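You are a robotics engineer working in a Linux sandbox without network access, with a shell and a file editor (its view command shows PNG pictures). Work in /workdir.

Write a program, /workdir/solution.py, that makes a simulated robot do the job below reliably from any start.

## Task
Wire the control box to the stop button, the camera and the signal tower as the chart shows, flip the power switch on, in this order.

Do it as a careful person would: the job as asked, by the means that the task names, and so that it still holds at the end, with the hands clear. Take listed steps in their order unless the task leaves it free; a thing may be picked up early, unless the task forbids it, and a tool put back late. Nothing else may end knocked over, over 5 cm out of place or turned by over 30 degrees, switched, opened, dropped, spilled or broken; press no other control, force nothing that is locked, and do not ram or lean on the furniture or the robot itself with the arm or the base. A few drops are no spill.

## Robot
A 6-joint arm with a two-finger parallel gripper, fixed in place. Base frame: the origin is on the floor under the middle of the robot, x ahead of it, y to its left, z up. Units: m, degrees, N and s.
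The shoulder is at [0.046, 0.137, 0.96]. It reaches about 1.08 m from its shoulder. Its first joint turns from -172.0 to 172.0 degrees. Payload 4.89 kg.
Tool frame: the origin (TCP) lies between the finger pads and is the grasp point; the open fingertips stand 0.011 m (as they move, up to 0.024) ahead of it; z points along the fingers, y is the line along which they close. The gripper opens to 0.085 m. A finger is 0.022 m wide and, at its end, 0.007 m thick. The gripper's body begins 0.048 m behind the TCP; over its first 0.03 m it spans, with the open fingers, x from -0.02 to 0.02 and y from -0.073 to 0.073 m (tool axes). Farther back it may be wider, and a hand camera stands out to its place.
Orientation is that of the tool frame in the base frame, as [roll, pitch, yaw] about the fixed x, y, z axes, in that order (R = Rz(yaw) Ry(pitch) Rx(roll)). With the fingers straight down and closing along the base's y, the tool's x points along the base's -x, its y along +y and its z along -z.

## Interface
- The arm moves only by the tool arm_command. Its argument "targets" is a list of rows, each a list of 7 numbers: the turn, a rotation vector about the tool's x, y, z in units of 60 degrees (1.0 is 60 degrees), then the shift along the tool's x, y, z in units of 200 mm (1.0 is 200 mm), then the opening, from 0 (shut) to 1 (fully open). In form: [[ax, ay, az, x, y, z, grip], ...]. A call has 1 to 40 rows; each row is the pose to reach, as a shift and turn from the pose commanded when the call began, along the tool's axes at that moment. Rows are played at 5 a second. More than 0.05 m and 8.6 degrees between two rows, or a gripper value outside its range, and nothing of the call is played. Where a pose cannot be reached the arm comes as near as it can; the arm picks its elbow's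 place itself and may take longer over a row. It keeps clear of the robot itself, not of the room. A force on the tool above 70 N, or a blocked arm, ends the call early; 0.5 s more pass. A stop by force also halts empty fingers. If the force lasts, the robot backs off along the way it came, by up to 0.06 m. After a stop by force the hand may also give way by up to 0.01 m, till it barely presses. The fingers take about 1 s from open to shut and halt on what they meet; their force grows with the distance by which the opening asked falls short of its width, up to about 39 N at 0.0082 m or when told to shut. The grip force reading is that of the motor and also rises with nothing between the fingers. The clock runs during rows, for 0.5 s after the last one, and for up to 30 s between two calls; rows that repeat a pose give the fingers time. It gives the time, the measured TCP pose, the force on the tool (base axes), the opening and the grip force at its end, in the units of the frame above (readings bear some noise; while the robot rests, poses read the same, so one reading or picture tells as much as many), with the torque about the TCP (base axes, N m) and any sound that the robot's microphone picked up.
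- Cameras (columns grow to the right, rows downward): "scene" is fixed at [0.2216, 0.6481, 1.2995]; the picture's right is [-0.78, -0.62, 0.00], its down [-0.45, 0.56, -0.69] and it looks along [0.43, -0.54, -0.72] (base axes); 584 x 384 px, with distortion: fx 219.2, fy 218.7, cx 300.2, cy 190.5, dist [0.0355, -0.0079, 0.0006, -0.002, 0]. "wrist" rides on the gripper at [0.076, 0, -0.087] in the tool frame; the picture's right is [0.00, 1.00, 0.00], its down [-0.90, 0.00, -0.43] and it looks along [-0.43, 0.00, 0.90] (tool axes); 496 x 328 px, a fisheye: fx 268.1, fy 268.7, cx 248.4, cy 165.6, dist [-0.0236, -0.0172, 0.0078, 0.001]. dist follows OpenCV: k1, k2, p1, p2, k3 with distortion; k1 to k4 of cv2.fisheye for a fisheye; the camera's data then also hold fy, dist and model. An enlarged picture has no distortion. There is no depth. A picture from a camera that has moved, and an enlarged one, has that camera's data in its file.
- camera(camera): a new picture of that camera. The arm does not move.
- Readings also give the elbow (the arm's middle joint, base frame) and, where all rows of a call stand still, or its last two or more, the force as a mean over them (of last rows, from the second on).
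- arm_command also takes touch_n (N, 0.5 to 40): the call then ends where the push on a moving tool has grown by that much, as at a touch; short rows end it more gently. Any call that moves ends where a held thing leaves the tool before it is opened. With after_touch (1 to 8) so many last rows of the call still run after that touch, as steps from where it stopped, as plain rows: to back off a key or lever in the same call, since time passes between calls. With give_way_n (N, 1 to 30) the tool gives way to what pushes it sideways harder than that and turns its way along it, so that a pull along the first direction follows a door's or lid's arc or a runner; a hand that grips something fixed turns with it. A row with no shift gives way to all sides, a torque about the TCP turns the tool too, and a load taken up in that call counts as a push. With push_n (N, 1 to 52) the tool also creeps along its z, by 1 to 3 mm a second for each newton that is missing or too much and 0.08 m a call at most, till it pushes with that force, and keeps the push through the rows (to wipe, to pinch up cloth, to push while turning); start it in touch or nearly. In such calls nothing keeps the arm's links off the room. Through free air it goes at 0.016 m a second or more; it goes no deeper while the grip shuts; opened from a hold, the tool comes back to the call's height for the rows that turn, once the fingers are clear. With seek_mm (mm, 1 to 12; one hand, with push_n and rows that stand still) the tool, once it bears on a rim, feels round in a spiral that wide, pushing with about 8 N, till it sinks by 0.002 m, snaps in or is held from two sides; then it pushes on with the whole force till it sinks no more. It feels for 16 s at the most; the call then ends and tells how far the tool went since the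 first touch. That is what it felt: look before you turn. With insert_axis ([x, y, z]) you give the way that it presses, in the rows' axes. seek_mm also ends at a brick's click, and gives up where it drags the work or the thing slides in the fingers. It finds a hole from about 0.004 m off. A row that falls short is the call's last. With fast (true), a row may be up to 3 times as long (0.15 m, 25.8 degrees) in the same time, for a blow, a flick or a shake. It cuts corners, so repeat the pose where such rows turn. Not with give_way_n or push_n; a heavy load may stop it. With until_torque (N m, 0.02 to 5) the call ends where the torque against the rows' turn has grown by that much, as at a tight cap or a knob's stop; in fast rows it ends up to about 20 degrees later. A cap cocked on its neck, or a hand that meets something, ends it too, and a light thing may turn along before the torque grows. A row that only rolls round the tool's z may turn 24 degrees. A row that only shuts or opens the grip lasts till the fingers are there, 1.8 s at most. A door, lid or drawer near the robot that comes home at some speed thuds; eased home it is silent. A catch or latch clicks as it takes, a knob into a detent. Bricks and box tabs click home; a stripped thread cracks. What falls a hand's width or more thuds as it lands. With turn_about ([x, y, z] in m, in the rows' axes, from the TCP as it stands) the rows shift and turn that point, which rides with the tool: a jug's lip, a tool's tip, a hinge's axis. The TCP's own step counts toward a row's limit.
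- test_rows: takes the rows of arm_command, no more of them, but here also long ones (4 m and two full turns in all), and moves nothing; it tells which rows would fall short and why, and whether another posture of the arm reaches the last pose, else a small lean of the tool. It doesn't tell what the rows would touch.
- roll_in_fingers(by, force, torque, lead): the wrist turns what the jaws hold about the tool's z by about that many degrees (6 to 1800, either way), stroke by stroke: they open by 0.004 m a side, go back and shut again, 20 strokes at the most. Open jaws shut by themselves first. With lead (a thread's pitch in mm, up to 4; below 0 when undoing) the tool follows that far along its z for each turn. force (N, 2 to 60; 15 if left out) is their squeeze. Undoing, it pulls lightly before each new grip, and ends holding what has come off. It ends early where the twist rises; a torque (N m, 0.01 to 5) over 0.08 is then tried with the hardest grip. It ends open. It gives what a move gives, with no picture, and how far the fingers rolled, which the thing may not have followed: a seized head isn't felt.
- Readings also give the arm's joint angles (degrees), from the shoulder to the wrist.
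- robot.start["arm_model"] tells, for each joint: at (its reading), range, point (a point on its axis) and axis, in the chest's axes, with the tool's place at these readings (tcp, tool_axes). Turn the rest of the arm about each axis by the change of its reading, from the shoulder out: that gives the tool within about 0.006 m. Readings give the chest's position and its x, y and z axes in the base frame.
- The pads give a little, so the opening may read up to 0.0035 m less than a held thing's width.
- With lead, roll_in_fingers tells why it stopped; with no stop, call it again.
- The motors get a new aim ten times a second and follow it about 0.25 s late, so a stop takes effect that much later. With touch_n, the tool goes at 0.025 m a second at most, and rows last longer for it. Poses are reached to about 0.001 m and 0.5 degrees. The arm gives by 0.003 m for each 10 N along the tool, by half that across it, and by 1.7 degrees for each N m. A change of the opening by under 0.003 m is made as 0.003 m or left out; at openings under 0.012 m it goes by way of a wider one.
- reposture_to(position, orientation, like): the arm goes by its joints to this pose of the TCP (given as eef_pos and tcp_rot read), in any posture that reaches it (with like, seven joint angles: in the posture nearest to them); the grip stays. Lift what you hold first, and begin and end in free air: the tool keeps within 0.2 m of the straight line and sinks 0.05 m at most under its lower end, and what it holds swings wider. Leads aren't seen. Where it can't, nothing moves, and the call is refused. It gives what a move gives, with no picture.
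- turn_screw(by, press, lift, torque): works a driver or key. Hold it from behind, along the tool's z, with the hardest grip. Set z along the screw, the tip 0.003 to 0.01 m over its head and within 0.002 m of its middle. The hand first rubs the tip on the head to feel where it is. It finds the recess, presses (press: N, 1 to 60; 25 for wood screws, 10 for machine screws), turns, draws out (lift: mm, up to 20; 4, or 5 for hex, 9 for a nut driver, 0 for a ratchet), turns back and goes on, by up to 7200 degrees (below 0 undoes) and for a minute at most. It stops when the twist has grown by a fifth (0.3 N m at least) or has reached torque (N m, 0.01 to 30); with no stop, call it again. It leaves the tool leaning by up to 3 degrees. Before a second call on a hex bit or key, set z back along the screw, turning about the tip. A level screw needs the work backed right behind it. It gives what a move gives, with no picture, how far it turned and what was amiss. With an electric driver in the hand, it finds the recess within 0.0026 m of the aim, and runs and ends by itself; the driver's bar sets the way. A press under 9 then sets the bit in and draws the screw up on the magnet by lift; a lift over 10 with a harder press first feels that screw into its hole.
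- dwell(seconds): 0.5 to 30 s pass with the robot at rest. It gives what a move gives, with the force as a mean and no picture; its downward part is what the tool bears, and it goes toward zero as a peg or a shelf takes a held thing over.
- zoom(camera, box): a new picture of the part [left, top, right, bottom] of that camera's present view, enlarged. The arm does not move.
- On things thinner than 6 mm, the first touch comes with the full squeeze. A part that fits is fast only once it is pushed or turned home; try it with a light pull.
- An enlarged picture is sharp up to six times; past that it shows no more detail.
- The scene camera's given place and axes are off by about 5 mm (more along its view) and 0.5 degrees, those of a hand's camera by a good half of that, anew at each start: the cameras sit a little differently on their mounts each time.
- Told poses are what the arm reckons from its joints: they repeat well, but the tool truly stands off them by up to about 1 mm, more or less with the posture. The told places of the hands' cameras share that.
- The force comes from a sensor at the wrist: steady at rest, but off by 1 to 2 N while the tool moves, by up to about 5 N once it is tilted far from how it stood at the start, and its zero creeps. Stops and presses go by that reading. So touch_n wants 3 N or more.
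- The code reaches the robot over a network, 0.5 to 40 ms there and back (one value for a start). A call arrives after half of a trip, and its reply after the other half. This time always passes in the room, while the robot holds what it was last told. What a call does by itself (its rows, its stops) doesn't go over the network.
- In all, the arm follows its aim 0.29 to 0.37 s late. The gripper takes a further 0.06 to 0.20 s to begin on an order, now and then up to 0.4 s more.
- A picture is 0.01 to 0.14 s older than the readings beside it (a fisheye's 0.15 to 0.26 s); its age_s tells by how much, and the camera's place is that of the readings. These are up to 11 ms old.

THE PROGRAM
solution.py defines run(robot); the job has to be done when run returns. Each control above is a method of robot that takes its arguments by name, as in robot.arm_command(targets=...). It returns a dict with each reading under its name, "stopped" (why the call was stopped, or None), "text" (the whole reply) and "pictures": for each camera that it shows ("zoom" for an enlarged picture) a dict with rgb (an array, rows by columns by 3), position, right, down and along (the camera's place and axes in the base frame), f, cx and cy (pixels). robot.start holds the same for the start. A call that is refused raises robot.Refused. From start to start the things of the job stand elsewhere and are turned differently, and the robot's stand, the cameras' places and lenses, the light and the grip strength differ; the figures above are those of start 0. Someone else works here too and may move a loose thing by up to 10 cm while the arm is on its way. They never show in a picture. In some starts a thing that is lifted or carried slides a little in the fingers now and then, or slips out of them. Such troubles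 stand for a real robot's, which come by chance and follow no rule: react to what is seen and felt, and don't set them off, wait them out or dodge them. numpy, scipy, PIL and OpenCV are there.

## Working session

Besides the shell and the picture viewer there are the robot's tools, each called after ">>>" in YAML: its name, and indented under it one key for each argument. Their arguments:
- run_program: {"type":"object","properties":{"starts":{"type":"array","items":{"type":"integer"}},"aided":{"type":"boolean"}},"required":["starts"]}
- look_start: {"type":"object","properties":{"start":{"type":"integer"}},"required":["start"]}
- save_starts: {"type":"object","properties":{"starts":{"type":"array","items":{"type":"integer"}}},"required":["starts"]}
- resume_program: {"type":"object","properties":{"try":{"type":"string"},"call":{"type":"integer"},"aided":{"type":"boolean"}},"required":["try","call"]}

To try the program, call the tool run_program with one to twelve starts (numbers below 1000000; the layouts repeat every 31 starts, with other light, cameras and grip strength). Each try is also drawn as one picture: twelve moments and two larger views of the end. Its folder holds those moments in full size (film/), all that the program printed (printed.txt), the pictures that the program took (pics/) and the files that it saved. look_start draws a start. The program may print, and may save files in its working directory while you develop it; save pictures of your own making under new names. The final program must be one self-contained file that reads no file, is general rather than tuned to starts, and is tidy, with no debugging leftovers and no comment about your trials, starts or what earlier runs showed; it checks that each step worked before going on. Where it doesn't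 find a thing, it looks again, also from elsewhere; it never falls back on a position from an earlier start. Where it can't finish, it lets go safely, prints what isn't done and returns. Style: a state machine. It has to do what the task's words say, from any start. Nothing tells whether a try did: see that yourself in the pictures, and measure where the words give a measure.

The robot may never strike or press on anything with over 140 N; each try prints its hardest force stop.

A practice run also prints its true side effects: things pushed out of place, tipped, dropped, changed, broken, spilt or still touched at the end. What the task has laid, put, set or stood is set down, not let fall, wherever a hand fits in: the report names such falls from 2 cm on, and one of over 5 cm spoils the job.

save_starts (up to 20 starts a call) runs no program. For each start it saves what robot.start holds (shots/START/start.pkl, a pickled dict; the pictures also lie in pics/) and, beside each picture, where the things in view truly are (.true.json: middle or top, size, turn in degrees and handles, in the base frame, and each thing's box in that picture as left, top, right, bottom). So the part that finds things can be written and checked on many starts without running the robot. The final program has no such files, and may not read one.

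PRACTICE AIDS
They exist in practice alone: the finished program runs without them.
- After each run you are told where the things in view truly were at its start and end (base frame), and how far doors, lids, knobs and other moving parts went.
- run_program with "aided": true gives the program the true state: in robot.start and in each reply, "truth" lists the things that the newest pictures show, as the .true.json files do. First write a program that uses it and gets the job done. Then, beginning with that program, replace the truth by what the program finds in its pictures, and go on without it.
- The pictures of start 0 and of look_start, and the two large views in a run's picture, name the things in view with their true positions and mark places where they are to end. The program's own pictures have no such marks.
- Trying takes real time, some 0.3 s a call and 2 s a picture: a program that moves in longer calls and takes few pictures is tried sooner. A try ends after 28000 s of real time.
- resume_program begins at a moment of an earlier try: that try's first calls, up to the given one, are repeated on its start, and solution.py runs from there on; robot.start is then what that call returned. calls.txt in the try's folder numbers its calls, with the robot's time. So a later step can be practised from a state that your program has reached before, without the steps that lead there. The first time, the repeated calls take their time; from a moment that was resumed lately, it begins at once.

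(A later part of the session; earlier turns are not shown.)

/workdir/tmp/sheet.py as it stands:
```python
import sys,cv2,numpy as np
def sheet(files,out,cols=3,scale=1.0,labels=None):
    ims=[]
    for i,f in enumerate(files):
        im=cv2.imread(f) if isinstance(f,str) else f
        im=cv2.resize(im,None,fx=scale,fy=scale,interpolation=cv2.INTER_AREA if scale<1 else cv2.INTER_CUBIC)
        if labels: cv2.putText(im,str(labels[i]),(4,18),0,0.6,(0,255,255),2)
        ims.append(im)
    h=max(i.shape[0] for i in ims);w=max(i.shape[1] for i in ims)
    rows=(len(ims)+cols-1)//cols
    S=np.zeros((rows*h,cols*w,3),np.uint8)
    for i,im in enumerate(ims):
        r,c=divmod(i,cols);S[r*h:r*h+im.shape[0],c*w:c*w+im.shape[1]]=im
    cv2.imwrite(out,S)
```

```bash
cd /workdir; cat dev/p5_*.py; cat tmp/t_plan2.py tmp/ov_data.py tmp/sub.py dev/build.sh
```

```text
# --------------------------------------------------------------------------------- planning

HOVER = 0.06
CARRY_HEIGHT = 0.052
OVER_CORDS = 0.0038
FIRM_TILTS = (20.0, 25.0, 15.0, 30.0)
LOOP_DEPTH = 0.19
WORK_AREA = np.array([[-0.335, -0.262], [0.415, -0.075]])
# Where the left and right plugs of a lead may wait, clear of the loops of the leads before it.
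PARKING = {"blue": ((-0.070, -0.130), (0.335, -0.160)),
           "yellow": ((-0.075, -0.245), (0.385, -0.240))}

Grasp = namedtuple("Grasp", "pose opening firm")
Tug = namedtuple("Tug", "colour grasp goal")


def pinching(point, heading, tilt, above=0.0):
    """The pose that has a point between the pads, and the fingertips on the table or above it."""
    sine, cosine = np.sin(np.radians(abs(tilt))), np.cos(np.radians(tilt))
    height = above + FINGER_REACH * cosine + FINGER_HALF_WIDTH * sine
    return Pose.putting(-Z * (height - point[2]) / cosine, point, heading, tilt)


def within(area, points):
    points = np.asarray(points)[..., :2]
    return np.all((points >= area[0]) & (points <= area[1]), axis=-1)


def dragged(chain, goals):
    """Where a limp chain of points ends up when its first point is led straight to each goal."""
    links = np.linalg.norm(np.diff(chain, axis=0), axis=1)
    chains = np.repeat(chain[:, None], len(goals), axis=1)
    for share in np.linspace(0.0, 1.0, 16)[1:]:
        chains[0] = chain[0] + (goals - chain[0]) * share
        for k, link in enumerate(links):
            chains[k + 1] = chains[k] + link * unit(chains[k + 1] - chains[k] + 1e-9)
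    return chains.transpose(1, 0, 2)


def any_near(points, place, heading, along, across):
    """Whether one of the points lies in a rectangle round a place, given by its half sides."""
    offsets = abs((points - place) @ turn(heading))[:, :2]
    return bool(np.any(np.all(offsets < (along, across), axis=1)))


class Planner:
    """Finds grasps and places that suit the arm and the table as the last overview showed it."""

    def __init__(self, arm, table, failed):
        """failed: the TCP's places at grasps that did not work out."""
        self.arm, self.table, self.failed = arm, table, failed
        stub = [[0.0, -0.03, -0.004], [0.0, 0.0, 0.0]]
        self.fixed = np.array([*DEVICES, *TABS, *(p.box + stub for p in table.seated.values())])
        self.covered = {colour: table.covered_by(colour) for colour in LEADS}
        self.others = {colour: np.vstack([self.covered[lead] for lead in LEADS if lead != colour])
                       for colour in LEADS}

    def plugs_beside(self, plug):
        """Points all over the other loose plugs."""
        others = [other for plugs in self.table.plugs.values() for other in plugs
                  if other.colour != plug.colour
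                  or np.linalg.norm(other.position - plug.position) > 0.02]
        return np.vstack([np.empty((0, 3)), *(other.footprint for other in others)])

    def suits(self, grasp):
        """Whether the hand can come down to the grasp, and has not failed there twice."""
        alike = [np.linalg.norm(place - grasp.pose.position) < 0.012 for place in self.failed]
        poses = [grasp.pose.shifted(Z * rise) for rise in (0.0, HOVER / 2, HOVER)]
        return sum(alike) < 2 and all(
            self.arm.reaches(pose) and clearance(pose, grasp.opening, self.fixed) > 0.004
            for pose in poses)

    def plug_grasp(self, plug, tilts, above=0.0):
        """A grasp with room for the fingers; their tips stay so far above the table."""
        cords, bodies = self.others[plug.colour], self.plugs_beside(plug)
        place, heading = plug.position, plug.heading
        for tilt, slack in product(tilts, (0.015, 0.008)):
            opening = plug.kind.width + slack
            if any_near(bodies, place, heading, 0.016, opening / 2 + 0.014 - above / 2):
                continue
            if not above and any_near(cords, place, heading, 0.014, opening / 2 + 0.008):
                continue
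            grasp = Grasp(pinching(place, heading, tilt, above), opening,
                          firm=not above and tilt in FIRM_TILTS)
            if self.suits(grasp):
                return grasp
        return None

    def firm_grasp(self, plug):
        """A deep grasp from behind, fit for pushing the plug home."""
        return self.plug_grasp(plug, FIRM_TILTS)

    def light_grasp(self, plug):
        """A grasp fit for moving the plug elsewhere; it stays above any cords beside it."""
        top = plug.place(np.linspace([-0.009, 0.0, 0.006], [0.012, 0.0, 0.006], 8))
        if any(self.table.tint_at(lead, top).max() > 0.4 for lead in LEADS if lead != plug.colour):
            return None
        return (self.plug_grasp(plug, (5.0, -5.0))
                or self.plug_grasp(plug, (0.0, 10.0, 20.0), OVER_CORDS))

    def ease(self, plug):
        """2 if a plug can be taken firmly, 1 if it can be moved, 0 if the hand cannot get at it."""
        return 2 if self.firm_grasp(plug) else 1 if self.light_grasp(plug) else 0

    def cord_grasp(self, point, heading, avoided):
        opening = 0.016
        if any_near(avoided, point, heading, 0.022, opening / 2 + 0.009):
            return None
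        grasps = (Grasp(pinching(point, heading + half_turn, tilt), opening, False)
                  for tilt in (0.0, 8.0, -8.0) for half_turn in (0.0, 180.0))
        return next(filter(self.suits, grasps), None)

    def openness(self, plug):
        """How much room there is around a plug, up to what is plenty."""
        gaps = np.linalg.norm((self.others[plug.colour] - plug.position)[:, :2], axis=1)
        edge = min(*(plug.position[:2] - WORK_AREA[0]), *(WORK_AREA[1] - plug.position[:2]))
        return min(0.04, gaps.min(initial=1.0), 0.02 + edge)

    def tethered(self, colour, places, cord_length):
        """Whether so much cord reaches from the lead's seated plug, if any, to each place."""
        gaps = [np.linalg.norm(places - plug.place(TAIL * X), axis=-1)
                for plug in self.table.seated.values() if plug.colour == colour]
        return np.max([np.zeros(np.shape(places)[:-1]), *gaps], axis=0) < cord_length - 0.04

    def spot_near(self, plug, wanted, heading):
        """A place near a wanted one to lay the plug, from which it can be taken firmly."""
        steps = np.arange(-0.12, 0.121, 0.015)
        places = plane(np.array([*wanted[:2], 0.0]), X, Y, steps, steps).reshape(-1, 3)
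        places = places[within(WORK_AREA, places)
                        & self.tethered(plug.colour, places, LEADS[plug.colour].cord_length)]
        spots = [Plug.lying(plug.colour, place, heading) for place in places]

        def cost(spot):
            return np.linalg.norm(spot.position[:2] - wanted[:2]) - 4.0 * self.openness(spot)

        def handy(spot):
            over = pinching(spot.position, heading, 15.0).shifted(Z * HOVER)
            return self.arm.reaches(over, 0.0) and self.firm_grasp(spot)

        return next(filter(handy, sorted(spots, key=cost)), None)

    def in_the_way(self, colour, of):
        """Whether a loose lead lies where another's loop is to hang."""
        left, right = (SOCKET_X[socket] for socket in WIRING[of])
        loop = [[left - 0.03, -LOOP_DEPTH], [right + 0.02, 0.0]]
        return within(np.array(loop), self.covered[colour]).sum() > 12

    def tug(self, plug):
        """A pull on its cord that frees the plug; if need be, other loose cords come along."""
        wired = [self.covered[colour] for colour in LEADS
                 if colour != plug.colour and len(self.table.open_sockets(colour)) < 2]
        fewest = np.vstack([self.plugs_beside(plug), *wired])
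        return (self.tug_avoiding(plug, self.others[plug.colour], 0.03)
                or self.tug_avoiding(plug, fewest, 0.03) or self.tug_avoiding(plug, fewest, 0.0))

    def doubles_back(self, colour, stretch, gap):
        """Whether a cord comes back to within a gap of a stretch of it; it may snare a finger."""
        chord = stretch[0] - stretch[-1]
        own = self.covered[colour]
        own = own[np.linalg.norm((own[:, None] - stretch)[..., :2], axis=2).min(axis=1) > 0.008]
        return any_near(own, stretch.mean(axis=0), heading_of(chord), 0.02, gap)

    def tug_avoiding(self, plug, avoided, bight):
        cord, bodies = self.table.cord_from(plug), self.plugs_beside(plug)
        shifts = np.array([level(heading) * length for heading in np.arange(0.0, 360.0, 30.0)
                           for length in (0.04, 0.07, 0.10, 0.14)])
        options = []
        for index in range(5, len(cord) - 2, 2):
            rest = LEADS[plug.colour].cord_length - index * CORD_STEP
            if rest < (0.12 if len(self.table.open_sockets(plug.colour)) == 1 else 0.03):
                break
            if self.doubles_back(plug.colour, cord[index - 5:index + 6], bight):
                continue
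            along = heading_of(cord[index - 2] - cord[index + 2])
            grasp = self.cord_grasp(cord[index], along, avoided)
            goals = cord[index] + shifts
            free = np.linalg.norm(goals[:, None] - bodies, axis=2).min(axis=1, initial=1.0) > 0.025
            goals = goals[free & within(WORK_AREA, goals) & self.tethered(plug.colour, goals, rest)]
            if grasp is None or not len(goals):
                continue
            chain = np.vstack([cord[index:1:-4], cord[0], [*plug.position[:2], CORD_RADIUS]])
            for goal, (*_, tail, place) in zip(goals, dragged(chain, goals)):
                moved = Plug.lying(plug.colour, place, heading_of(place - tail))
                tug = Tug(plug.colour, grasp, grasp.pose.shifted(goal - cord[index]))
                cost = (0.15 * np.linalg.norm(goal - cord[index]) + 0.1 * index * CORD_STEP
                        + 0.0001 * abs(wrap(moved.heading - plug.heading)) - self.openness(moved))
                if np.linalg.norm(moved.position - plug.position) > 0.02:
                    options.append((cost, moved, tug))
        options.sort(key=lambda option: option[0])
        options = [(moved, tug) for _, moved, tug in options[:250] if self.arm.reaches(tug.goal)]
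        freeing = (tug for moved, tug in options if self.firm_grasp(moved))
        return next(freeing, options[0][1] if options else None)
# next move for saved overviews
import sys,time,fnmatch;sys.path[:0]=['/workdir/dev','/workdir/tmp']
from load import *
exec(src('p1_base.py','p2_arm.py','p3_sockets.py','p4_leads.py','p5_plans.py','p6_job.py'))
log=lambda *a:None;dev_map=lambda j:None
for d,n,(o,yaw,m),pic,tr in pickle.load(open('/workdir/tmp/ov.pkl','rb')):
    if not fnmatch.fnmatch(f'{d}#{n}',sys.argv[1]): continue
    i=int(d.split('start')[1]);F=Frame(o,yaw)
    class R: start=pickle.load(open(f'/workdir/shots/{i%31}/start.pkl','rb'))
    j=Job(R);j.survey=Survey(F);j.survey.mount=m;j.arm.frame=F
    for t in tr:
        if t['name'].endswith('plug') and t['centre'][2]>0.77:
            c=t['name'].split()[0];p=F.from_base(t['centre'])
            s=min(WIRING[c],key=lambda s:abs(SOCKET_X[s]-p[0])); j.seated[s]=Plug.seated(c,np.array([SOCKET_X[s],0,0.04]))
    t=time.time();j.map_table(pic);t1=time.time()
    out=''.join(c[0]+''.join('F' if j.planner.firm_grasp(p) else 'L' if j.planner.light_grasp(p) else 't' if j.planner.tug(p) else '-' for p in j.table.plugs[c])+' ' for c in LEADS)
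    t2=time.time()
    try:
        st=j.choose()
        if st.__name__=='plan_grasp': st=st()
    except Setback as e: print(d,n,out,e);continue
    print(d,n,out,st.__name__,j.plug and (j.plug.colour,np.round(j.plug.position[:2],2)),j.socket,j.spot and np.round(j.spot.position[:2],3),j.tug and (np.round(j.tug.grasp.pose.position[:2],2),np.round(j.tug.goal.position[:2],2)),round(t1-t,1),round(time.time()-t2,1))
# collects overview pictures with truth -> tmp/ov.pkl
import sys;sys.path[:0]=['/workdir/dev','/workdir/tmp']
from load import *
out=[]
for d in sorted(glob.glob('/workdir/runs/0[1-9][0-9]_*')):
    if int(d.split('/')[-1][:3])<13 or not os.path.exists(d+'/pics.pkl') or not os.path.exists(d+'/sv.pkl'): continue
    sv=pickle.load(open(d+'/sv.pkl','rb'))
    ns={int(f[-7:-4]) for f in glob.glob(d+'/map*.jpg')}
    for p in pics(d):
        if p['cam']=='wrist' and p['n'] in ns and p['truth']:
            out.append((d.split('/')[-1],p['n'],sv,p['pic'],p['truth']))
pickle.dump(out,open('/workdir/tmp/ov.pkl','wb')); print(len(out))
def sub(f, *pairs):
    p='/workdir/dev/'+f; s=open(p).read()
    for a,b in pairs:
        assert s.count(a)==1,(f,a,s.count(a))
        s=s.replace(a,b)
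    open(p,'w').write(s)
#!/bin/bash
# build.sh dev | final
cd /workdir/dev
if [ "$1" = dev ]; then cat p[1-9]_*.py hook.py $2 > ../solution.py
else cat p[1-9]_*.py | grep -v '# dev$' > ../solution.py; fi
python3 -m py_compile ../solution.py && wc -l ../solution.py; rm -rf ../__pycache__
```

```bash
cd /workdir; sed -n 1,300p dev/p6_*.py
```

```text
# ---------------------------------------------------------------------------------- the job

# Hand camera views of the sockets: x along the row, heading, tilt and distance.
SOCKET_VIEWS = [(-0.07, 90, 40, 0.25), (-0.20, 120, 40, 0.22), (-0.15, 55, 30, 0.23),
                (0.02, 120, 40, 0.22), (0.14, 90, 25, 0.24), (0.20, 60, 40, 0.22),
                (0.24, 90, 40, 0.22)]
# Hand camera places for an overview of the table, with the hand's tilt.
OVERVIEWS = [((0.02, -0.18, 0.38), -5.5), ((-0.05, -0.22, 0.42), -3.0), ((0.10, -0.24, 0.39), 0.0)]
# Where a plug is tried on its socket, one place after the other.
TRIES = [0.0 * Z, -0.0018 * Z, 0.0018 * Z, 0.0014 * X, -0.0014 * X, -0.0035 * Z, 0.0035 * Z]
# Where, ahead of the TCP and above it, the middle of a plug must be for a hard push.
FIRM_HOLD = np.array([[-0.005, -0.0255], [0.008, -0.010]])
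STAND_OFF = 0.030
LOOK_BACK = np.array([0.0, -0.02, 0.06])
SLACK = 3.5
SNAG = 9.0
FIRM_PUSH = 20.0
HARDEST_PUSH = 54.0
PAST_THE_RIM = 0.0032
MOST_PARKINGS = 3
MOST_EARLY_TUGS = 3
MOST_SETBACKS = 40
MOST_OVERVIEWS = 70


class Job:
    """The state machine: each state is a method that returns the next one."""

    def __init__(self, robot):
        self.robot = robot
        self.arm = Arm(robot)
        self.survey = self.lens = self.neutral = self.table = self.planner = None
        self.plug = self.grasp = self.socket = self.spot = self.tug = None
        self.held = None                # the plug in the fingers, in the hand's axes
        self.socket_shift = np.zeros(3)
        self.seated = {}                # for each socket, the plug that is home in it
        self.in_doubt = None            # a socket in which a plug may have been left loose
        self.parked, self.tugged = Counter(), Counter()
        self.failed = []                # where grasps have failed since the last plug went home
        self.powered = False
        self.setbacks = self.overviews = self.blind_looks = self.tries = 0

    def run(self):
        state = self.find_rig
        while state:
            log('STATE', state.__name__)  # dev
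            try:
                state = state()
            except (Setback, self.robot.Refused, ValueError, cv2.error) as trouble:
                print(f"{state.__name__}: {trouble}")
                log('SETBACK', state.__name__, trouble)  # dev
                if state in (self.hover_over_plug, self.take_plug, self.pull_cord) and self.grasp:
                    self.failed.append(self.grasp.pose.position)
                self.setbacks += 1
                state = self.recover if self.setbacks <= MOST_SETBACKS + 3 else None
        self.report()

    # ------------------------------------------------------------------------------ helpers

    def picture(self):
        return self.robot.camera(camera="wrist")["pictures"]["wrist"]

    def close_up(self, points):
        """An enlarged view of the points through the hand camera."""
        picture = self.survey.pictures[0]
        position, axes = self.arm.reading()
        lens = axes @ self.lens
        now = {**picture, "position": position + lens[:, 3],
               "right": lens[:, 0], "down": lens[:, 1], "along": lens[:, 2]}
        pixels = self.survey.view(now).project(points)
        size = np.array(picture["rgb"].shape[1::-1])
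        side = np.clip(np.ptp(pixels, axis=0).max(), 90, size.min())
        corner = np.clip((pixels.min(axis=0) + pixels.max(axis=0) - side) / 2, 0, size - side)
        box = [int(value) for value in (*corner, *corner + side)]
        return self.survey.view(self.robot.zoom(camera="wrist", box=box)["pictures"]["zoom"])

    def sight_plug(self, guess, leeway, also=()):
        around = guess.place(corners([[TAIL - 0.012, -0.02, -0.01], [0.035, 0.02, 0.01]]))
        view = self.close_up(np.vstack([around, *also]))
        pads = [self.arm.measured.place(finger_outline(self.arm.width, side)[0])
                for side in (-1, 1) if self.held]
        fit = fit_plug(view, lead_tints(view.rgb, self.neutral), guess, leeway, pads)
        dev_fit(self, view, guess, fit)  # dev
        return fit, view

    def obstacles(self):
        return np.vstack([DEVICES, *([plug.box] for plug in self.seated.values())])

    def travel(self, goal, opening, touch=None):
        """Takes the empty hand to a pose, over or past everything that stands on the table."""
        arm, obstacles, narrow = self.arm, self.obstacles(), min(opening, self.arm.opening)
        least = min(0.012, clearance(goal, narrow, obstacles) - 0.001)

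        def route(height, back):
            lifted, gate = arm.pose.raised_to(height), goal.raised_to(height)
            return [lifted, lifted.shifted(-Y * back), gate.shifted(-Y * back), goal]

        def merits(waypoints):
            lift, across = (len(arm.way(waypoints[:count], 0.02)) for count in (1, 2))
            poses = arm.way(waypoints, 0.02)
            return (all(clearance(pose, narrow, obstacles) > least for pose in poses[across - 1:]),
                    all(arm.reaches(pose, 0.0) for pose in poses[lift - 1:]))

        lifted, *onward = max((route(height, back) for height in (0.09, 0.12, 0.15, 0.19, 0.24)
                               for back in (0.0, 0.06)), key=merits)
        if lifted.position[2] > arm.pose.position[2] + 0.001:
            arm.go(lifted, step=0.025, touch=touch)
        if narrow < arm.opening - 0.002:
            arm.set_opening(narrow)
        arm.go(*onward, touch=touch)
        if opening > arm.opening + 0.002:
            arm.set_opening(opening)

    def touch_down(self, pose, beyond=0.004):
        """Lowers the hand to a pose until it feels something. Gives how far short that was."""
        if not self.arm.move(pose.shifted(Z * 0.012), step=0.01, touch=6.0):
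            self.arm.move(pose.shifted(-Z * beyond), step=0.002, touch=4.0)
        return self.arm.measured.position[2] - pose.position[2]

    def home(self, socket):
        """The plug that belongs in a socket, as it is when it is home."""
        colour = next(colour for colour, sockets in WIRING.items() if socket in sockets)
        return Plug.seated(colour, self.survey.sockets[socket])

    def leaning(self, held, goal):
        """The hand's pose that has a held plug at a goal; a round plug is rolled to gain reach."""
        tilt = np.clip(-held.pitch, 11.0, 32.0) + goal.pitch
        leans = (0.0, 10.0, -10.0, 20.0, -20.0) if held.kind.round_pin else (0.0,)
        poses = [Pose.putting(held.tip, goal.tip, goal.heading, tilt, lean) for lean in leans]
        return next((pose for pose in poses if self.arm.reaches(pose, 0.04)),
                    max(poses, key=lambda pose: self.arm.posture(pose)[2]))

    def at_socket(self, depth):
        """The hand's pose that has the held plug's tip so deep in its socket."""
        at_home = self.leaning(self.held, self.home(self.socket))
        return at_home.shifted(Y * (depth - self.held.kind.pin))

    def held_plug(self):
        return self.held.carried(HAND, self.arm.measured)

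    def check_hold(self):
        if not 0.011 < self.arm.width < 0.022:
            raise Setback(f"the {self.held.colour} plug is not in the fingers")

    # ------------------------------------------------------------------------ finding things

    def find_rig(self):
        """Finds the row of devices roughly: in the scene camera, else by a look around."""
        self.arm.frame = BASE
        scene = self.robot.camera(camera="scene") if self.setbacks else self.robot.start
        rig = find_rig(scene["pictures"]["scene"])
        for tilt, bearing in product((15.0, 30.0), (50.0, 20.0, 80.0, -10.0, -40.0)):
            if rig is not None:
                break
            self.arm.go(Pose(level(bearing) * 0.5 + Z * 1.15, bearing, tilt))
            rig = find_rig(self.picture())
        if rig is None:
            raise Setback("the devices are nowhere to be seen")
        self.arm.frame = rig
        return self.survey_sockets

    def survey_sockets(self):
        """Measures the sockets and the hand camera's mount."""
        for x in (0.0, -0.06, 0.06):
            pose = Pose.looking([x, 0.0, 0.06], 0.42, 90.0, 10.0)
            if self.arm.reaches(pose):
                self.arm.go(pose.raised_to(self.arm.pose.position[2]), pose)
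                rig = find_rig(self.picture())
                if rig is not None:
                    break
        else:
            raise Setback("the hand camera does not show the devices")
        survey = Survey(rig)
        for x, heading, tilt, distance in SOCKET_VIEWS:
            self.arm.frame = survey.frame
            pose = Pose.looking([x, 0.0, SOCKET_Z], distance, heading, tilt)
            if self.arm.reaches(pose):
                self.arm.go(pose)
                survey.add(self.picture())
        if survey.seldom_seen():
            raise Setback(f"no clear sight of the sockets {survey.seldom_seen()}")
        position, axes = self.arm.reading()
        last = survey.pictures[-1]
        self.lens = axes.T @ np.column_stack([last["right"], last["down"], last["along"],
                                              last["position"] - position])
        self.survey, self.arm.frame = survey, survey.frame
        dev_survey(self)  # dev
        return self.look_over

    def look_over(self):
        """Takes an overview of the table."""
        self.overviews += 1
        if self.overviews > MOST_OVERVIEWS:
            return self.withdraw
        place, tilt = OVERVIEWS[self.blind_looks % len(OVERVIEWS)]
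        self.travel(Pose.putting(CAMERA_PLACE, place, 90.0, tilt), FULL_OPENING, touch=SNAG)
        self.map_table(self.picture())
        return self.feel_table if self.survey.table_height is None else self.choose

    def map_table(self, picture):
        view = self.survey.view(picture)
        bare = MAP_POINTS[within(WORK_AREA, MAP_POINTS) & view.shows(MAP_POINTS)]
        self.neutral = np.median(view.rgb[tuple(np.int32(view.project(bare)).T[::-1])], axis=0)
        self.table = TableMap(view, self.neutral, self.seated)
        self.seated = dict(self.table.seated)
        self.planner = Planner(self.arm, self.table, self.failed)
        dev_map(self)  # dev

    def feel_table(self):
        """Touches a bare spot of the table, which pins down the heights of the survey."""
        spots = plane(0.0, X, Y, np.arange(-0.15, 0.15, 0.02), np.arange(-0.26, -0.07, 0.02))
        covered = np.vstack(list(self.planner.covered.values()))
        spot = max(spots.reshape(-1, 3),
                   key=lambda spot: np.linalg.norm(covered - spot, axis=1).min(initial=1.0))
        pose = pinching(spot, 90.0, 0.0)
        self.travel(pose.shifted(Z * HOVER), 0.015)
        height = self.touch_down(pose, 0.008)
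        if abs(height) > 0.0065:
            raise Setback("the table is not where it was seen")
        self.arm.move(pose.shifted(Z * HOVER))
        self.survey.table_height = self.survey.frame.origin[2] + height
        self.survey.fit()
        self.arm.frame = self.survey.frame
        dev_survey(self)  # dev
        self.map_table(self.table.view.picture)
        return self.choose

    # ------------------------------------------------------------------------------ deciding

    def choose(self):
        """Picks the next plug to move: out of the way of the lead in turn, or into its socket.

        A plug that the hand cannot get at is tugged free while its lead is still loose.
        """
        waiting = [colour for colour in WIRING if self.table.open_sockets(colour)]
        if not waiting:
            return self.check_wiring
        colour, self.socket, self.spot = waiting[0], None, None
        if self.choose_parking(colour):
            return self.plan_grasp
        sockets, plugs = self.table.open_sockets(colour), self.table.plugs[colour]
        if len(plugs) < len(sockets):
            self.blind_looks += 1
            if not plugs or self.blind_looks % len(OVERVIEWS):
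                raise Setback(f"a {colour} plug is not in sight")
        self.blind_looks = 0
        eases = [self.planner.ease(plug) for plug in plugs]
        if len(plugs) == 2 and 0 in eases and self.tugged[colour] < MOST_EARLY_TUGS:
            self.tugged[colour] += 1
            self.tug = self.planner.tug(plugs[eases.index(0)])
            if self.tug:
                return self.pull_cord
        end = np.argmax(eases)
        self.plug, self.socket = plugs[end], sockets[end]
        return self.plan_grasp

    def choose_parking(self, in_turn):
        """Chooses a plug, and a spot for it, of a lead that lies in an earlier one's way."""
        order = list(WIRING)
        for colour in reversed(PARKING):
            earlier = order[:min(order.index(in_turn) + 1, order.index(colour))]
            in_the_way = any(self.planner.in_the_way(colour, of) for of in earlier)
            if len(self.table.plugs[colour]) < 2 or not in_the_way:
                continue
            for end, heading in ((1, 0.0), (0, 180.0)):
                plug, wanted = self.table.plugs[colour][end], np.array(PARKING[colour][end])
                if self.parked[colour, end] < MOST_PARKINGS:
                    spot = self.planner.spot_near(plug, wanted, heading)
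                    if spot and np.linalg.norm(spot.position - plug.position) > 0.035:
                        self.parked[colour, end] += 1
                        self.plug, self.spot = plug, spot
                        return True
        return False

    def choose_grasp(self):
        self.grasp = self.planner.firm_grasp(self.plug) or self.planner.light_grasp(self.plug)
        return self.grasp

    def plan_grasp(self):
        """Plans to take the chosen plug; where the hand cannot get at it, to tug it free first."""
        if self.choose_grasp():
            return self.hover_over_plug
        self.tug = self.planner.tug(self.plug)
        if self.tug is None:
            self.blind_looks += 1
            self.failed.clear()
            raise Setback(f"there is no room to take the {self.plug.colour} lead")
        return self.pull_cord

    # ------------------------------------------------------------------------ moving a lead

    def hover_over_plug(self):
        """Goes over the chosen plug and measures it from close by."""
        for _ in range(3):
            self.travel(self.grasp.pose.shifted(Z * HOVER), self.grasp.opening)
            fit, _ = self.sight_plug(self.plug, LYING)
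            if fit.overlap < 0.7:
                raise Setback(f"the {self.plug.colour} plug is not where it was seen")
```

```bash
cd /workdir; sed -n 300,600p dev/p6_*.py; cat dev/hook.py dev/faults.py
```

```text
                raise Setback(f"the {self.plug.colour} plug is not where it was seen")
            moved = np.linalg.norm(fit.plug.position - self.plug.position)
            self.plug = fit.plug
            if not self.choose_grasp():
                return self.plan_grasp
            if moved < 0.014:
                return self.take_plug
        raise Setback(f"the {self.plug.colour} plug does not lie still")

    def grip(self, grasp):
        """Comes down to a grasp by feel and shuts the fingers."""
        self.arm.move(grasp.pose.shifted(Z * 0.03), opening=grasp.opening, step=0.02)
        short = self.touch_down(grasp.pose, 0.0 if grasp.pose.lowest > 0.002 else 0.003)
        log('   short', round(short * 1e3, 1))  # dev
        if short > 0.002:
            raise Setback("the fingers came down on something")
        self.arm.move(self.arm.measured.shifted(Z * 0.0006))
        self.arm.set_opening(0.0)

    def note_hold(self):
        """Notes where the chosen plug sits in the fingers that have just shut on it."""
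        plug = self.plug.carried(self.arm.measured, HAND)
        self.held = Plug(plug.colour, plug.position * [1, 0, 1], turn(0.0, plug.pitch))
        self.check_hold()

    def take_plug(self):
        self.grip(self.grasp)
        self.note_hold()
        square = self.plug.kind.width - 0.001 < self.arm.width < 0.0167
        if self.socket and self.grasp.firm and square:
            return self.carry_to_socket
        if self.spot is None:
            front = self.survey.sockets[self.socket] - Y * 0.11
            wanted = self.plug.position + unit(front - self.plug.position) * 0.04
            self.spot = self.planner.spot_near(self.plug, wanted, self.plug.heading)
        if self.spot is None:
            raise Setback(f"there is no room to lay the {self.plug.colour} plug down")
        return self.lay_plug

    def draw(self, *waypoints):
        """Moves what is held, but does not pull hard on it."""
        if self.arm.move(*waypoints, step=0.02, touch=SNAG):
            raise Setback("the lead has caught on something")

    def carry(self, goal):
        """Lifts the held plug a little and takes it, clear of the devices, to above a pose."""
        lifted, goal = (pose.shifted(Z * (CARRY_HEIGHT - pose.place(self.held.position)[2]))
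                        for pose in (self.arm.pose, goal))
        nearest = max(-0.035, lifted.place(self.held.tip)[1] + 0.002)
        for back in (0.0, 0.02, 0.04, 0.07, 0.10):
            route = [lifted, lifted.shifted(-Y * back), goal]
            if all(clearance(pose, self.arm.width, self.obstacles()) > 0.004
                   and pose.place(self.held.tip)[1] < nearest
                   for pose in self.arm.way(route, 0.01)[5:]):
                break
        self.draw(*route)
        self.check_hold()

    def carry_to_socket(self):
        self.carry(self.at_socket(-0.07))
        self.arm.go(self.at_socket(-STAND_OFF), step=0.01)
        self.tries = 0
        return self.aim

    def lay_plug(self):
        poses = (Pose.putting(self.held.position, self.spot.position, self.spot.heading, tilt)
                 for tilt in (self.arm.pose.tilt, 15.0))
        pose = next((p for p in poses if self.arm.reaches(p.shifted(Z * 0.045), 0.0)), None)
        if pose is None:
            raise Setback("the spot for the plug is out of reach")
        self.carry(pose)
        self.set_down()
        return self.look_over

    def set_down(self):
        self.touch_down(self.arm.pose.shifted(-Z * (self.held_plug().position[2] - 0.007)), 0.001)
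        self.held = None
        self.arm.set_opening(self.arm.width + 0.012)

    def pull_cord(self):
        """Pinches a cord and draws it to another place."""
        colour, grasp, goal = self.tug
        self.grasp = grasp
        log('   tug', colour, np.round(grasp.pose.position, 3), np.round(goal.position, 3))  # dev
        self.travel(grasp.pose.shifted(Z * HOVER), grasp.opening)
        self.grip(grasp)
        if not 0.0008 < self.arm.width < 0.0095:
            raise Setback(f"the fingers did not get the {colour} cord")
        lift = Z * 0.022
        self.draw(grasp.pose.shifted(lift), goal.shifted(lift))
        self.arm.move(goal.shifted(Z * 0.004), step=0.006, touch=5.0)
        self.arm.set_opening(grasp.opening)
        if np.linalg.norm(self.arm.force) > SLACK:
            raise Setback(f"the {colour} cord has not left the fingers")
        return self.look_over

    # ---------------------------------------------------------------------------- plugging in

    def aim(self):
        """Measures the held plug and its socket in one picture."""
        self.check_hold()
        socket = self.survey.sockets[self.socket]
        around = socket + corners([[-0.014, 0.0, -0.013], [0.014, 0.0, 0.013]])
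        fit, view = self.sight_plug(self.held_plug(), HELD, [around])
        held = fit.plug.carried(self.arm.measured, HAND)
        log('   held', np.round(held.position * 1e3, 1), round(held.pitch, 1))  # dev
        firm = 7.0 < -held.pitch < 36.0 and within(FIRM_HOLD, held.position[::2])
        if fit.overlap < 0.88 or not firm:
            raise Setback(f"the {held.colour} plug has shifted too far in the fingers")
        seen = sight_socket(view, self.socket, socket, 0.003)
        self.held, self.socket_shift = held, np.zeros(3) if seen is None else seen - socket
        log('   socket', seen is not None and np.round(self.socket_shift * 1e3, 1))  # dev
        return self.push_home

    def push_home(self):
        """Pushes the plug in step by step until it snaps home; backs off if it meets the rim."""
        shift = self.socket_shift + TRIES[self.tries]
        travel, pin = -0.004, self.held.kind.pin
        wanted = self.at_socket(travel).shifted(shift)
        self.arm.move(wanted.shifted(-Y * 0.004), step=0.008)
        self.arm.move(wanted, step=0.002, rest=2)
        miss = (wanted.place(self.held.tip) - self.held_plug().tip) * [1, 0, 1]
        log('   miss', np.round(miss * 1e3, 1))  # dev
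        shift = shift + 0.6 * miss
        idle, self.arm.sounds, self.in_doubt = self.arm.force, [], self.socket
        depth = push = 0.0
        while push < HARDEST_PUSH and depth < pin + 0.006 and (push < 15.0 or depth > PAST_THE_RIM):
            travel += 0.004 if push < 5.0 or (depth > PAST_THE_RIM and push < 30.0) else 0.0025
            if travel > pin + 0.03:
                break
            self.arm.move(self.at_socket(travel).shifted(shift), step=0.002, rest=2)
            load, depth = self.arm.force - idle, self.held_plug().tip[1]
            push = -load[1]
            log('   push', round(travel * 1e3, 1), round(depth * 1e3, 1), np.round(load, 1), self.arm.sounds[-1], dev_truth(self, self.held_plug()))  # dev
            if self.arm.heard("snap") and push > FIRM_PUSH:
                break
            shift = shift + np.clip(load * [1, 0, 1] / 9000.0, -0.0006, 0.0006)
        if self.arm.heard("snap"):
            return self.let_go_of_plug
        self.arm.go(self.at_socket(-0.004).shifted(shift), self.at_socket(-STAND_OFF), step=0.006)
        self.tries += 1
        if self.tries == len(TRIES):
            raise Setback(f"the {self.held.colour} plug does not go into {self.socket}")
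        return self.aim

    def let_go_of_plug(self):
        """Takes the push off the plug that has snapped home, opens and backs away."""
        self.seated[self.socket] = self.home(self.socket)
        self.failed.clear()
        for _ in range(3):
            if -self.arm.force[1] < 4.0:
                break
            relief = Y * (self.arm.force[1] + 2.0) / 3000.0
            self.arm.move(self.arm.pose.shifted(relief), step=0.003, rest=2)
        self.held = None
        self.arm.set_opening(0.030)
        pose = self.arm.pose
        self.arm.go(pose.shifted(pose.axes[:, 2] * 0.03), pose.shifted(LOOK_BACK), step=0.015)
        return self.inspect_socket

    def holding(self, plug):
        """The hand's pose that would hold a plug at its socket firmly."""
        return self.leaning(Plug(plug.colour, -Z * 0.021, turn(0.0, -20.0)), plug)

    def is_home(self, socket):
        """Takes a close look at a socket: whether its plug has snapped and sits at full depth."""
        plug = self.home(socket)
        pose = self.holding(plug).shifted(LOOK_BACK)
        if np.linalg.norm(pose.position - self.arm.pose.position) > 0.03:
            self.travel(pose, 0.030)
        fit, _ = self.sight_plug(plug, SEATED)
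        short = plug.position - fit.plug.position
        deep = fit.overlap > 0.7 and abs(short[0]) < 0.004 and short[1] < 0.0022
        return socket in self.seated and deep

    def inspect_socket(self):
        """Looks at the socket in doubt; a plug that hangs loosely in it is pushed in anew."""
        self.socket = self.in_doubt
        if not self.is_home(self.socket):
            self.seated.pop(self.socket, None)
            home = self.home(self.socket)
            fit, _ = self.sight_plug(replace(home, position=home.position - Y * 0.006), HANGING)
            off = np.linalg.norm(fit.plug.tip - home.tip)
            if fit.overlap > 0.8 and off < home.kind.pin + 0.004:
                self.plug = fit.plug
                return self.retake_plug
        self.in_doubt = None
        return self.look_over

    def retake_plug(self):
        """Takes a plug that hangs in its socket and draws it back."""
        pose = self.holding(self.plug)
        self.arm.move(pose.shifted(pose.axes[:, 2] * 0.04), opening=0.030, step=0.015)
        if self.arm.move(pose, step=0.005, rest=1, touch=6.0):
            raise Setback("the fingers came down on something")
        self.arm.set_opening(0.0)
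        self.note_hold()
        drawn = pose.shifted(-self.plug.axes[:, 0] * 0.02)
        self.arm.go(drawn, self.at_socket(-STAND_OFF), step=0.004)
        self.tries = 0
        return self.aim

    # ------------------------------------------------------------------------------ finishing

    def check_wiring(self):
        """Looks closely at every plug once more before the power goes on."""
        for socket in sorted(self.seated, key=SOCKET_X.get, reverse=True):
            if not self.is_home(socket):
                self.in_doubt = socket
                return self.inspect_socket
        return self.switch_on

    def switch_on(self):
        """Presses the rocker's ON end with the shut fingers, then feels whether it stays down."""
        top = Pose(ROCKER + X * 0.008 + Z * (FINGER_REACH + 0.004), 90.0)
        self.travel(top.shifted(Z * 0.04), 0.0)
        idle, self.arm.sounds = self.arm.force, []
        self.touch_down(top, 0.008)
        for _ in range(10):
            sunk, push = (top.position - self.arm.measured.position)[2], (self.arm.force - idle)[2]
            if sunk > (0.0024 if self.arm.heard("click") else 0.0034) or push > 45.0:
                break
            self.arm.move(self.arm.pose.shifted(-Z * 0.002), rest=2)
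        self.arm.go(top.shifted(Z * 0.013), step=0.01)
        height = self.touch_down(top, 0.008)
        log('   rocker', height, self.arm.heard("click"))  # dev
        self.powered = -0.0062 < height < -0.0022
        if not self.powered:
            raise Setback("the power switch has not gone over")
        return self.withdraw

    def recover(self):
        """Sets down what the fingers hold, and starts again from a look at the table."""
        giving_up = self.setbacks >= MOST_SETBACKS
        if self.survey is None:
            return None if giving_up else self.find_rig
        if self.held is not None and self.arm.width > 0.008:
            back = self.arm.pose.shifted(Y * min(0.0, -0.085 - self.held_plug().position[1]))
            if not (self.arm.move(back, step=0.01, touch=12.0) and self.in_doubt):
                self.set_down()
        self.held = None
        self.arm.set_opening(max(self.arm.opening, self.arm.width + 0.010))
        if np.linalg.norm(self.arm.force) > SLACK:
            self.get_free()
        if giving_up:
            return self.withdraw
        return self.inspect_socket if self.in_doubt else self.look_over

    def get_free(self):
        """Sheds a cord that is round a finger: gives way to its pull and opens wide."""
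        arm, obstacles = self.arm, self.obstacles()
        poses = [arm.pose.shifted(unit(arm.force) * way).raised_to(0.045) for way in (0.03, 0.015)]
        for opening, pose in product((FULL_OPENING, 0.06, 0.04), poses):
            if arm.reaches(pose) and clearance(pose, opening, obstacles) > 0.004:
                arm.move(pose, step=0.01, touch=SNAG)
                arm.set_opening(opening)
                return

    def withdraw(self):
        place, tilt = OVERVIEWS[0]
        self.travel(Pose.putting(CAMERA_PLACE, place, 90.0, tilt), FULL_OPENING, touch=SNAG)
        self.picture()  # dev
        return None

    def report(self):
        missing = [f"the {colour} lead is not in {socket}" for colour, sockets in WIRING.items()
                   for socket in sockets if socket not in self.seated]
        missing += [] if self.powered else ["the power is not on"]
        if missing:
            print("Not done: " + "; ".join(missing))
        else:
            print("All three leads are wired and the power is on.")


def run(robot):
    Job(robot).run()


# ---- dev hook
import pickle as _pk, time as _tm, traceback as _tb
_LOG = open('log.txt', 'w')
def log(*a): print(*a, file=_LOG, flush=True)
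class _Spy:
    def __init__(s, robot): s._r = robot; s.n = 0; s.last = robot.start; s.pics = []; s.start = robot.start; s.truth = None; s.Refused = robot.Refused
    def __getattr__(s, name):
        f = getattr(s._r, name)
        def call(**kw):
            r = f(**kw); s.n += 1
            if 'eef_pos' in r: s.last = r
            s.truth = r.get('truth') or s.truth
            for cam, p in (r.get('pictures') or {}).items():
                s.pics.append({'n': s.n, 'cam': cam, 'pic': p, 'tcp': s.last['eef_pos'], 'rot': s.last['tcp_rot'], 'w': s.last['gripper_width'], 'truth': r.get('truth')})
            if name == 'arm_command':
                log(f"#{s.n} t={r['clock']} rows={len(kw['targets'])} p={r['eef_pos']} r={r['tcp_rot']} F={r.get('mean force', r['wrist_force'])} w={r['gripper_width']} j7={r['joint angles'][6]} el={r['joint angles'][3]} {r.get('heard', '')} {(r['stopped'] or '')[:110]} {[l[:120] for l in r['text'].splitlines() if 'reach' in l] or ''}")
            else: log(f"#{s.n} {name}")
            return r
        return call
_run = run
def run(robot):
    spy = _Spy(robot); t = _tm.time()
    try: _run(spy)
    finally:
        log('real', round(_tm.time() - t), 'pics', len(spy.pics))
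        for p in spy.pics: p['pic'] = {**p['pic'], 'rgb': cv2.imencode('.png', np.ascontiguousarray(p['pic']['rgb']))[1]}
        _pk.dump(spy.pics, open('pics.pkl', 'wb'))
_N = [0]
def dev_survey(job):
    _pk.dump((job.survey.frame.origin, job.survey.frame.yaw, job.survey.mount), open('sv.pkl', 'wb'))
    log('   survey', job.survey.frame, np.round(job.survey.mount * 1e3, 1), len(job.survey.sightings))
def dev_truth(job, plug):
    tr = job.robot.truth
    if not tr: return ''
    F = job.arm.frame
    L = [t for t in tr if t['name'] == plug.colour + ' plug']
    if not L: return ''
    t = min(L, key=lambda t: np.linalg.norm(F.from_base(t['centre']) - plug.position))
    h = t['yaw'] + 90 - F.yaw
    c = plug.place(X * (0.005 if plug.colour == 'blue' else 0.003))
    return f"TRUE-est {np.round((F.from_base(t['centre']) - c) @ turn(plug.heading) * 1e3, 1)} dh={wrap(h - plug.heading):.1f} tilt={t['tilt']} pitch={plug.pitch:.1f}"
def dev_fit(job, view, guess, fit):
    im = view.rgb[..., ::-1].copy()
    m = getattr(fit_plug, 'mask', None)
    if m is not None and fit.overlap: im[m ^ ndimage.binary_erosion(m)] = (255, 255, 255)
    for s in fit.plug.kind.solids:
        cv2.polylines(im, [cv2.convexHull(np.int32(view.project(fit.plug.place(s)) * 16))], True, (0, 255, 0), 1, cv2.LINE_AA, 4)
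    cv2.putText(im, f"#{job.robot.n} {fit.overlap:.2f}", (4, 490), 0, 0.7, (0, 255, 255), 2)
    cv2.imwrite(f"fit{job.robot.n:03d}.jpg", im)
    job.robot.pics[-1]['guess'] = (guess.colour, guess.position, guess.axes); job.robot.pics[-1]['neutral'] = job.neutral
    log('   fit', guess.colour, round(fit.overlap, 2), np.round(fit.plug.position * 1e3, 1), round(fit.plug.heading, 1), 'moved', np.round((fit.plug.position - guess.position) @ guess.axes * 1e3, 1), dev_truth(job, fit.plug))
def dev_map(job):
    M = job.table
    g = plane(Z * 0.005, X, Y, np.arange(-0.42, 0.5, 0.001), np.arange(0.05, -0.33, -0.001))
    im = np.ascontiguousarray(M.view.sample(g).astype(np.uint8)[..., ::-1])
    px = lambda p: (int((p[0] + 0.42) * 1000), int((0.05 - p[1]) * 1000))
    for L in M.plugs.values():
        for p in L: cv2.arrowedLine(im, px(p.place(X * 0.02)), px(p.place(X * 0.05)), (0, 255, 0), 1)
    cv2.putText(im, f"#{job.robot.n}", (4, 372), 0, 0.8, (0, 255, 255), 2)
    cv2.imwrite(f"map{job.robot.n:03d}.jpg", im)
    log('   map', list(M.seated), {c: [(*np.int32(p.position[:2] * 1e3).tolist(), int(p.heading)) for p in L] for c, L in M.plugs.items()})

# ---- dev: the program itself lets go of plugs / aims badly, to exercise its recovery code
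_rng = [None]; _left = Counter(drop=5, half=1, aim=1)
def _rand(job):
    if _rng[0] is None: _rng[0] = np.random.default_rng(int(job.robot.start['pictures']['scene']['rgb'].sum()) % 2**31)
    return _rng[0]
_draw = Job.draw
def _draw_f(self, *waypoints):
    r = _rand(self)
    if self.held is not None and _left['drop'] > 0 and r.random() < (0.6 if self.held.colour == 'blue' else 0.3):
        _left['drop'] -= 1
        way = self.arm.way(waypoints, 0.02); k = int(r.integers(2, max(3, len(way))))
        log('   FAULT drop', self.held.colour, k, len(way))
        self.arm.move(*way[:k], step=0.021, touch=9.0)
        self.arm.move(*way[k:k + 3], opening=0.05, step=0.021, rest=2)
        self.arm.set_opening(0.0)
        raise Setback('FAULT drop')
    return _draw(self, *waypoints)
Job.draw = _draw_f
_push = Job.push_home
def push_home(self):
    r = _rand(self); u = r.random()
    if _left['half'] > 0 and u < 0.25:
        _left['half'] -= 1
        d = float(r.choice([0.003, 0.006, 0.008, 0.010]))
        log('   FAULT half', self.held.colour, d)
        self.in_doubt = self.socket
        self.arm.move(self.at_socket(-0.004).shifted(self.socket_shift), step=0.008)
        self.arm.move(self.at_socket(d).shifted(self.socket_shift), step=0.002, rest=2)
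        self.arm.set_opening(0.03); self.held = None
        raise Setback('FAULT half')
    if _left['aim'] > 0 and u > 0.7:
        _left['aim'] -= 1
        e = r.choice([-1, 1]) * 0.0045 * (X if r.random() < 0.5 else Z)
        log('   FAULT aim', self.held.colour, e)
        self.socket_shift = self.socket_shift + e
    return _push(self)
Job.push_home = push_home
```

```bash
cd /workdir; cat tmp/rs.py tmp/sum.py; cat tmp/plan_after.txt | head -60; ls runs | tail -40
```

```text
import sys,glob;sys.path[:0]=['/workdir/tmp']
from sheet import sheet
# rs.py kind run [from to]
kind,run=sys.argv[1:3]
fs=sorted(glob.glob(f'/workdir/runs/{run}/{kind}*.jpg'))
if len(sys.argv)>3: fs=[f for f in fs if int(sys.argv[3])<=int(f[-7:-4])<=int(sys.argv[4])]
sheet(fs,'/workdir/tmp/a.png',*((3,0.55) if kind=='map' else (6,0.5)))
import sys,glob,re
for d in sorted(glob.glob('/workdir/runs/'+sys.argv[1]),key=lambda d:(d.split('/')[-1][:3],int(d.split('start')[-1]))):
    try: L=open(d+'/log.txt').read().splitlines()
    except: print(d,'no log'); continue
    st=[l.split()[1] for l in L if l.startswith('STATE')]
    snaps=[]
    for i,l in enumerate(L):
        if l.startswith('   push') and 'snap' in l:
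            prev=[-float(re.search(r'\[\s*\S+\s+(\S+)',x).group(1)) for x in L[max(0,i-30):i+1] if x.startswith('   push')][-3:]
            snaps.append(int(max(prev)))
    t=[re.search(r't=(\S+)',l).group(1) for l in L if l.startswith('#') and ' t=' in l][-1]
    print(d.split('/')[-1],'t',t,[l for l in L if l.startswith('real')],{k:st.count(k) for k in ('look_over','lay_plug','pull_cord','push_home','retake_plug')},snaps,[l[10:17]+l[-6:] for l in L if 'rocker' in l])
    for i,l in enumerate(L):
        if l.startswith('SETBACK'):
            n=[x.split()[0] for x in L[:i] if x.startswith('#')]
            print('     ',n[-1] if n else '',l[8:150])
014_start1 18 rFF bFF yFF  hover_over_plug ('blue', array([ 0.18, -0.09])) None [ 0.335 -0.145] None 1.3 0.0
014_start13 18 rFF bFF yFF  hover_over_plug ('blue', array([ 0.16, -0.18])) None [ 0.335 -0.13 ] None 1.2 0.0
014_start19 18 rFF bFF yFF  hover_over_plug ('yellow', array([ 0.24, -0.11])) None [ 0.385 -0.24 ] None 1.2 0.0
014_start25 18 rtt bFt yFF  pull_cord None None None (array([-0.21, -0.02]), array([-0.14, -0.14])) 1.2 0.2
015_start11 18 rFt bFF yFF  hover_over_plug ('blue', array([ 0.21, -0.2 ])) None [ 0.335 -0.16 ] None 1.2 0.0
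015_start14 18 rFL bFF yFF  hover_over_plug ('blue', array([ 0.25, -0.07])) None [ 0.365 -0.16 ] None 1.2 0.0
015_start15 18 rtF bFF yFt  hover_over_plug ('blue', array([ 0.26, -0.18])) None [ 0.335 -0.16 ] None 1.2 0.0
015_start2 18 rFF bFF yFF  hover_over_plug ('blue', array([ 0.17, -0.17])) None [ 0.335 -0.16 ] None 1.2 0.0
015_start24 18 rFL btL yFF  hover_over_plug ('red', array([-0.31, -0.07])) OUT None None 1.2 0.0
015_start26 18 rFF bFF yFF  hover_over_plug ('blue', array([ 0.23, -0.14])) None [ 0.335 -0.13 ] None 1.2 0.0
015_start27 18 rLt bFF yFF  hover_over_plug ('yellow', array([ 0.19, -0.09])) None [ 0.385 -0.24 ] None 1.2 0.0
015_start29 18 rFL bLt yFF  pull_cord ('blue', array([ 0.2 , -0.04])) None [ 0.335 -0.16 ] (array([ 0.07, -0.06]), array([ 0.  , -0.18])) 1.2 0.4
015_start3 18 rtF bFF yFF  hover_over_plug ('blue', array([ 0.24, -0.18])) None [ 0.335 -0.16 ] None 1.2 0.0
015_start4 18 rFt bFL yFF  hover_over_plug ('blue', array([ 0.12, -0.15])) None [ 0.335 -0.145] None 1.2 0.0
015_start5 18 rLt btF yFt  pull_cord ('yellow', array([ 0.17, -0.03])) None [ 0.385 -0.24 ] (array([ 0.11, -0.06]), array([ 0.06, -0.14])) 1.1 0.3
015_start7 18 rtL bFF yFF  hover_over_plug ('blue', array([ 0.11, -0.14])) None [ 0.335 -0.16 ] None 1.1 0.0
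016_start10 18 rFF bFF yFF  hover_over_plug ('blue', array([ 0.2 , -0.16])) None [ 0.32  -0.145] None 1.2 0.0
016_start12 18 rFF bFF yFF  hover_over_plug ('blue', array([ 0.22, -0.14])) None [ 0.335 -0.16 ] None 1.2 0.0
016_start16 18 rtF bFF yFF  hover_over_plug ('yellow', array([ 0.26, -0.23])) None [ 0.385 -0.24 ] None 1.2 0.0
016_start17 18 rFF bFF yFF  hover_over_plug ('yellow', array([ 0.17, -0.19])) None [ 0.385 -0.24 ] None 1.2 0.0
016_start18 18 rFF bFF yFF  hover_over_plug ('yellow', array([ 0.19, -0.23])) None [ 0.385 -0.24 ] None 1.2 0.0
016_start20 18 rFt bFF yFF  hover_over_plug ('blue', array([ 0.13, -0.1 ])) None [ 0.335 -0.16 ] None 1.2 0.0
016_start21 18 rFF bFF yFF  hover_over_plug ('red', array([-0.21, -0.09])) OUT None None 1.2 0.0
016_start23 18 rtF bFF yFF  hover_over_plug ('blue', array([ 0.19, -0.19])) None [ 0.35 -0.19] None 1.2 0.0
016_start9 18 rFL btF yFF  hover_over_plug ('yellow', array([ 0.18, -0.11])) None [ 0.385 -0.24 ] None 1.2 0.0
016_start8
016_start9
017_start15
017_start19
017_start24
017_start25
017_start27
017_start28
017_start29
017_start30
017_start5
017_start9
018_start12
018_start16
019_start11
019_start12
019_start14
019_start15
019_start19
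019_start24
019_start25
019_start29
019_start3
019_start30
019_start5
019_start9
020_start3
021_start3
022_start34
022_start36
022_start40
022_start42
022_start44
022_start45
022_start46
022_start50
022_start55
022_start56
022_start60
022_start61
```

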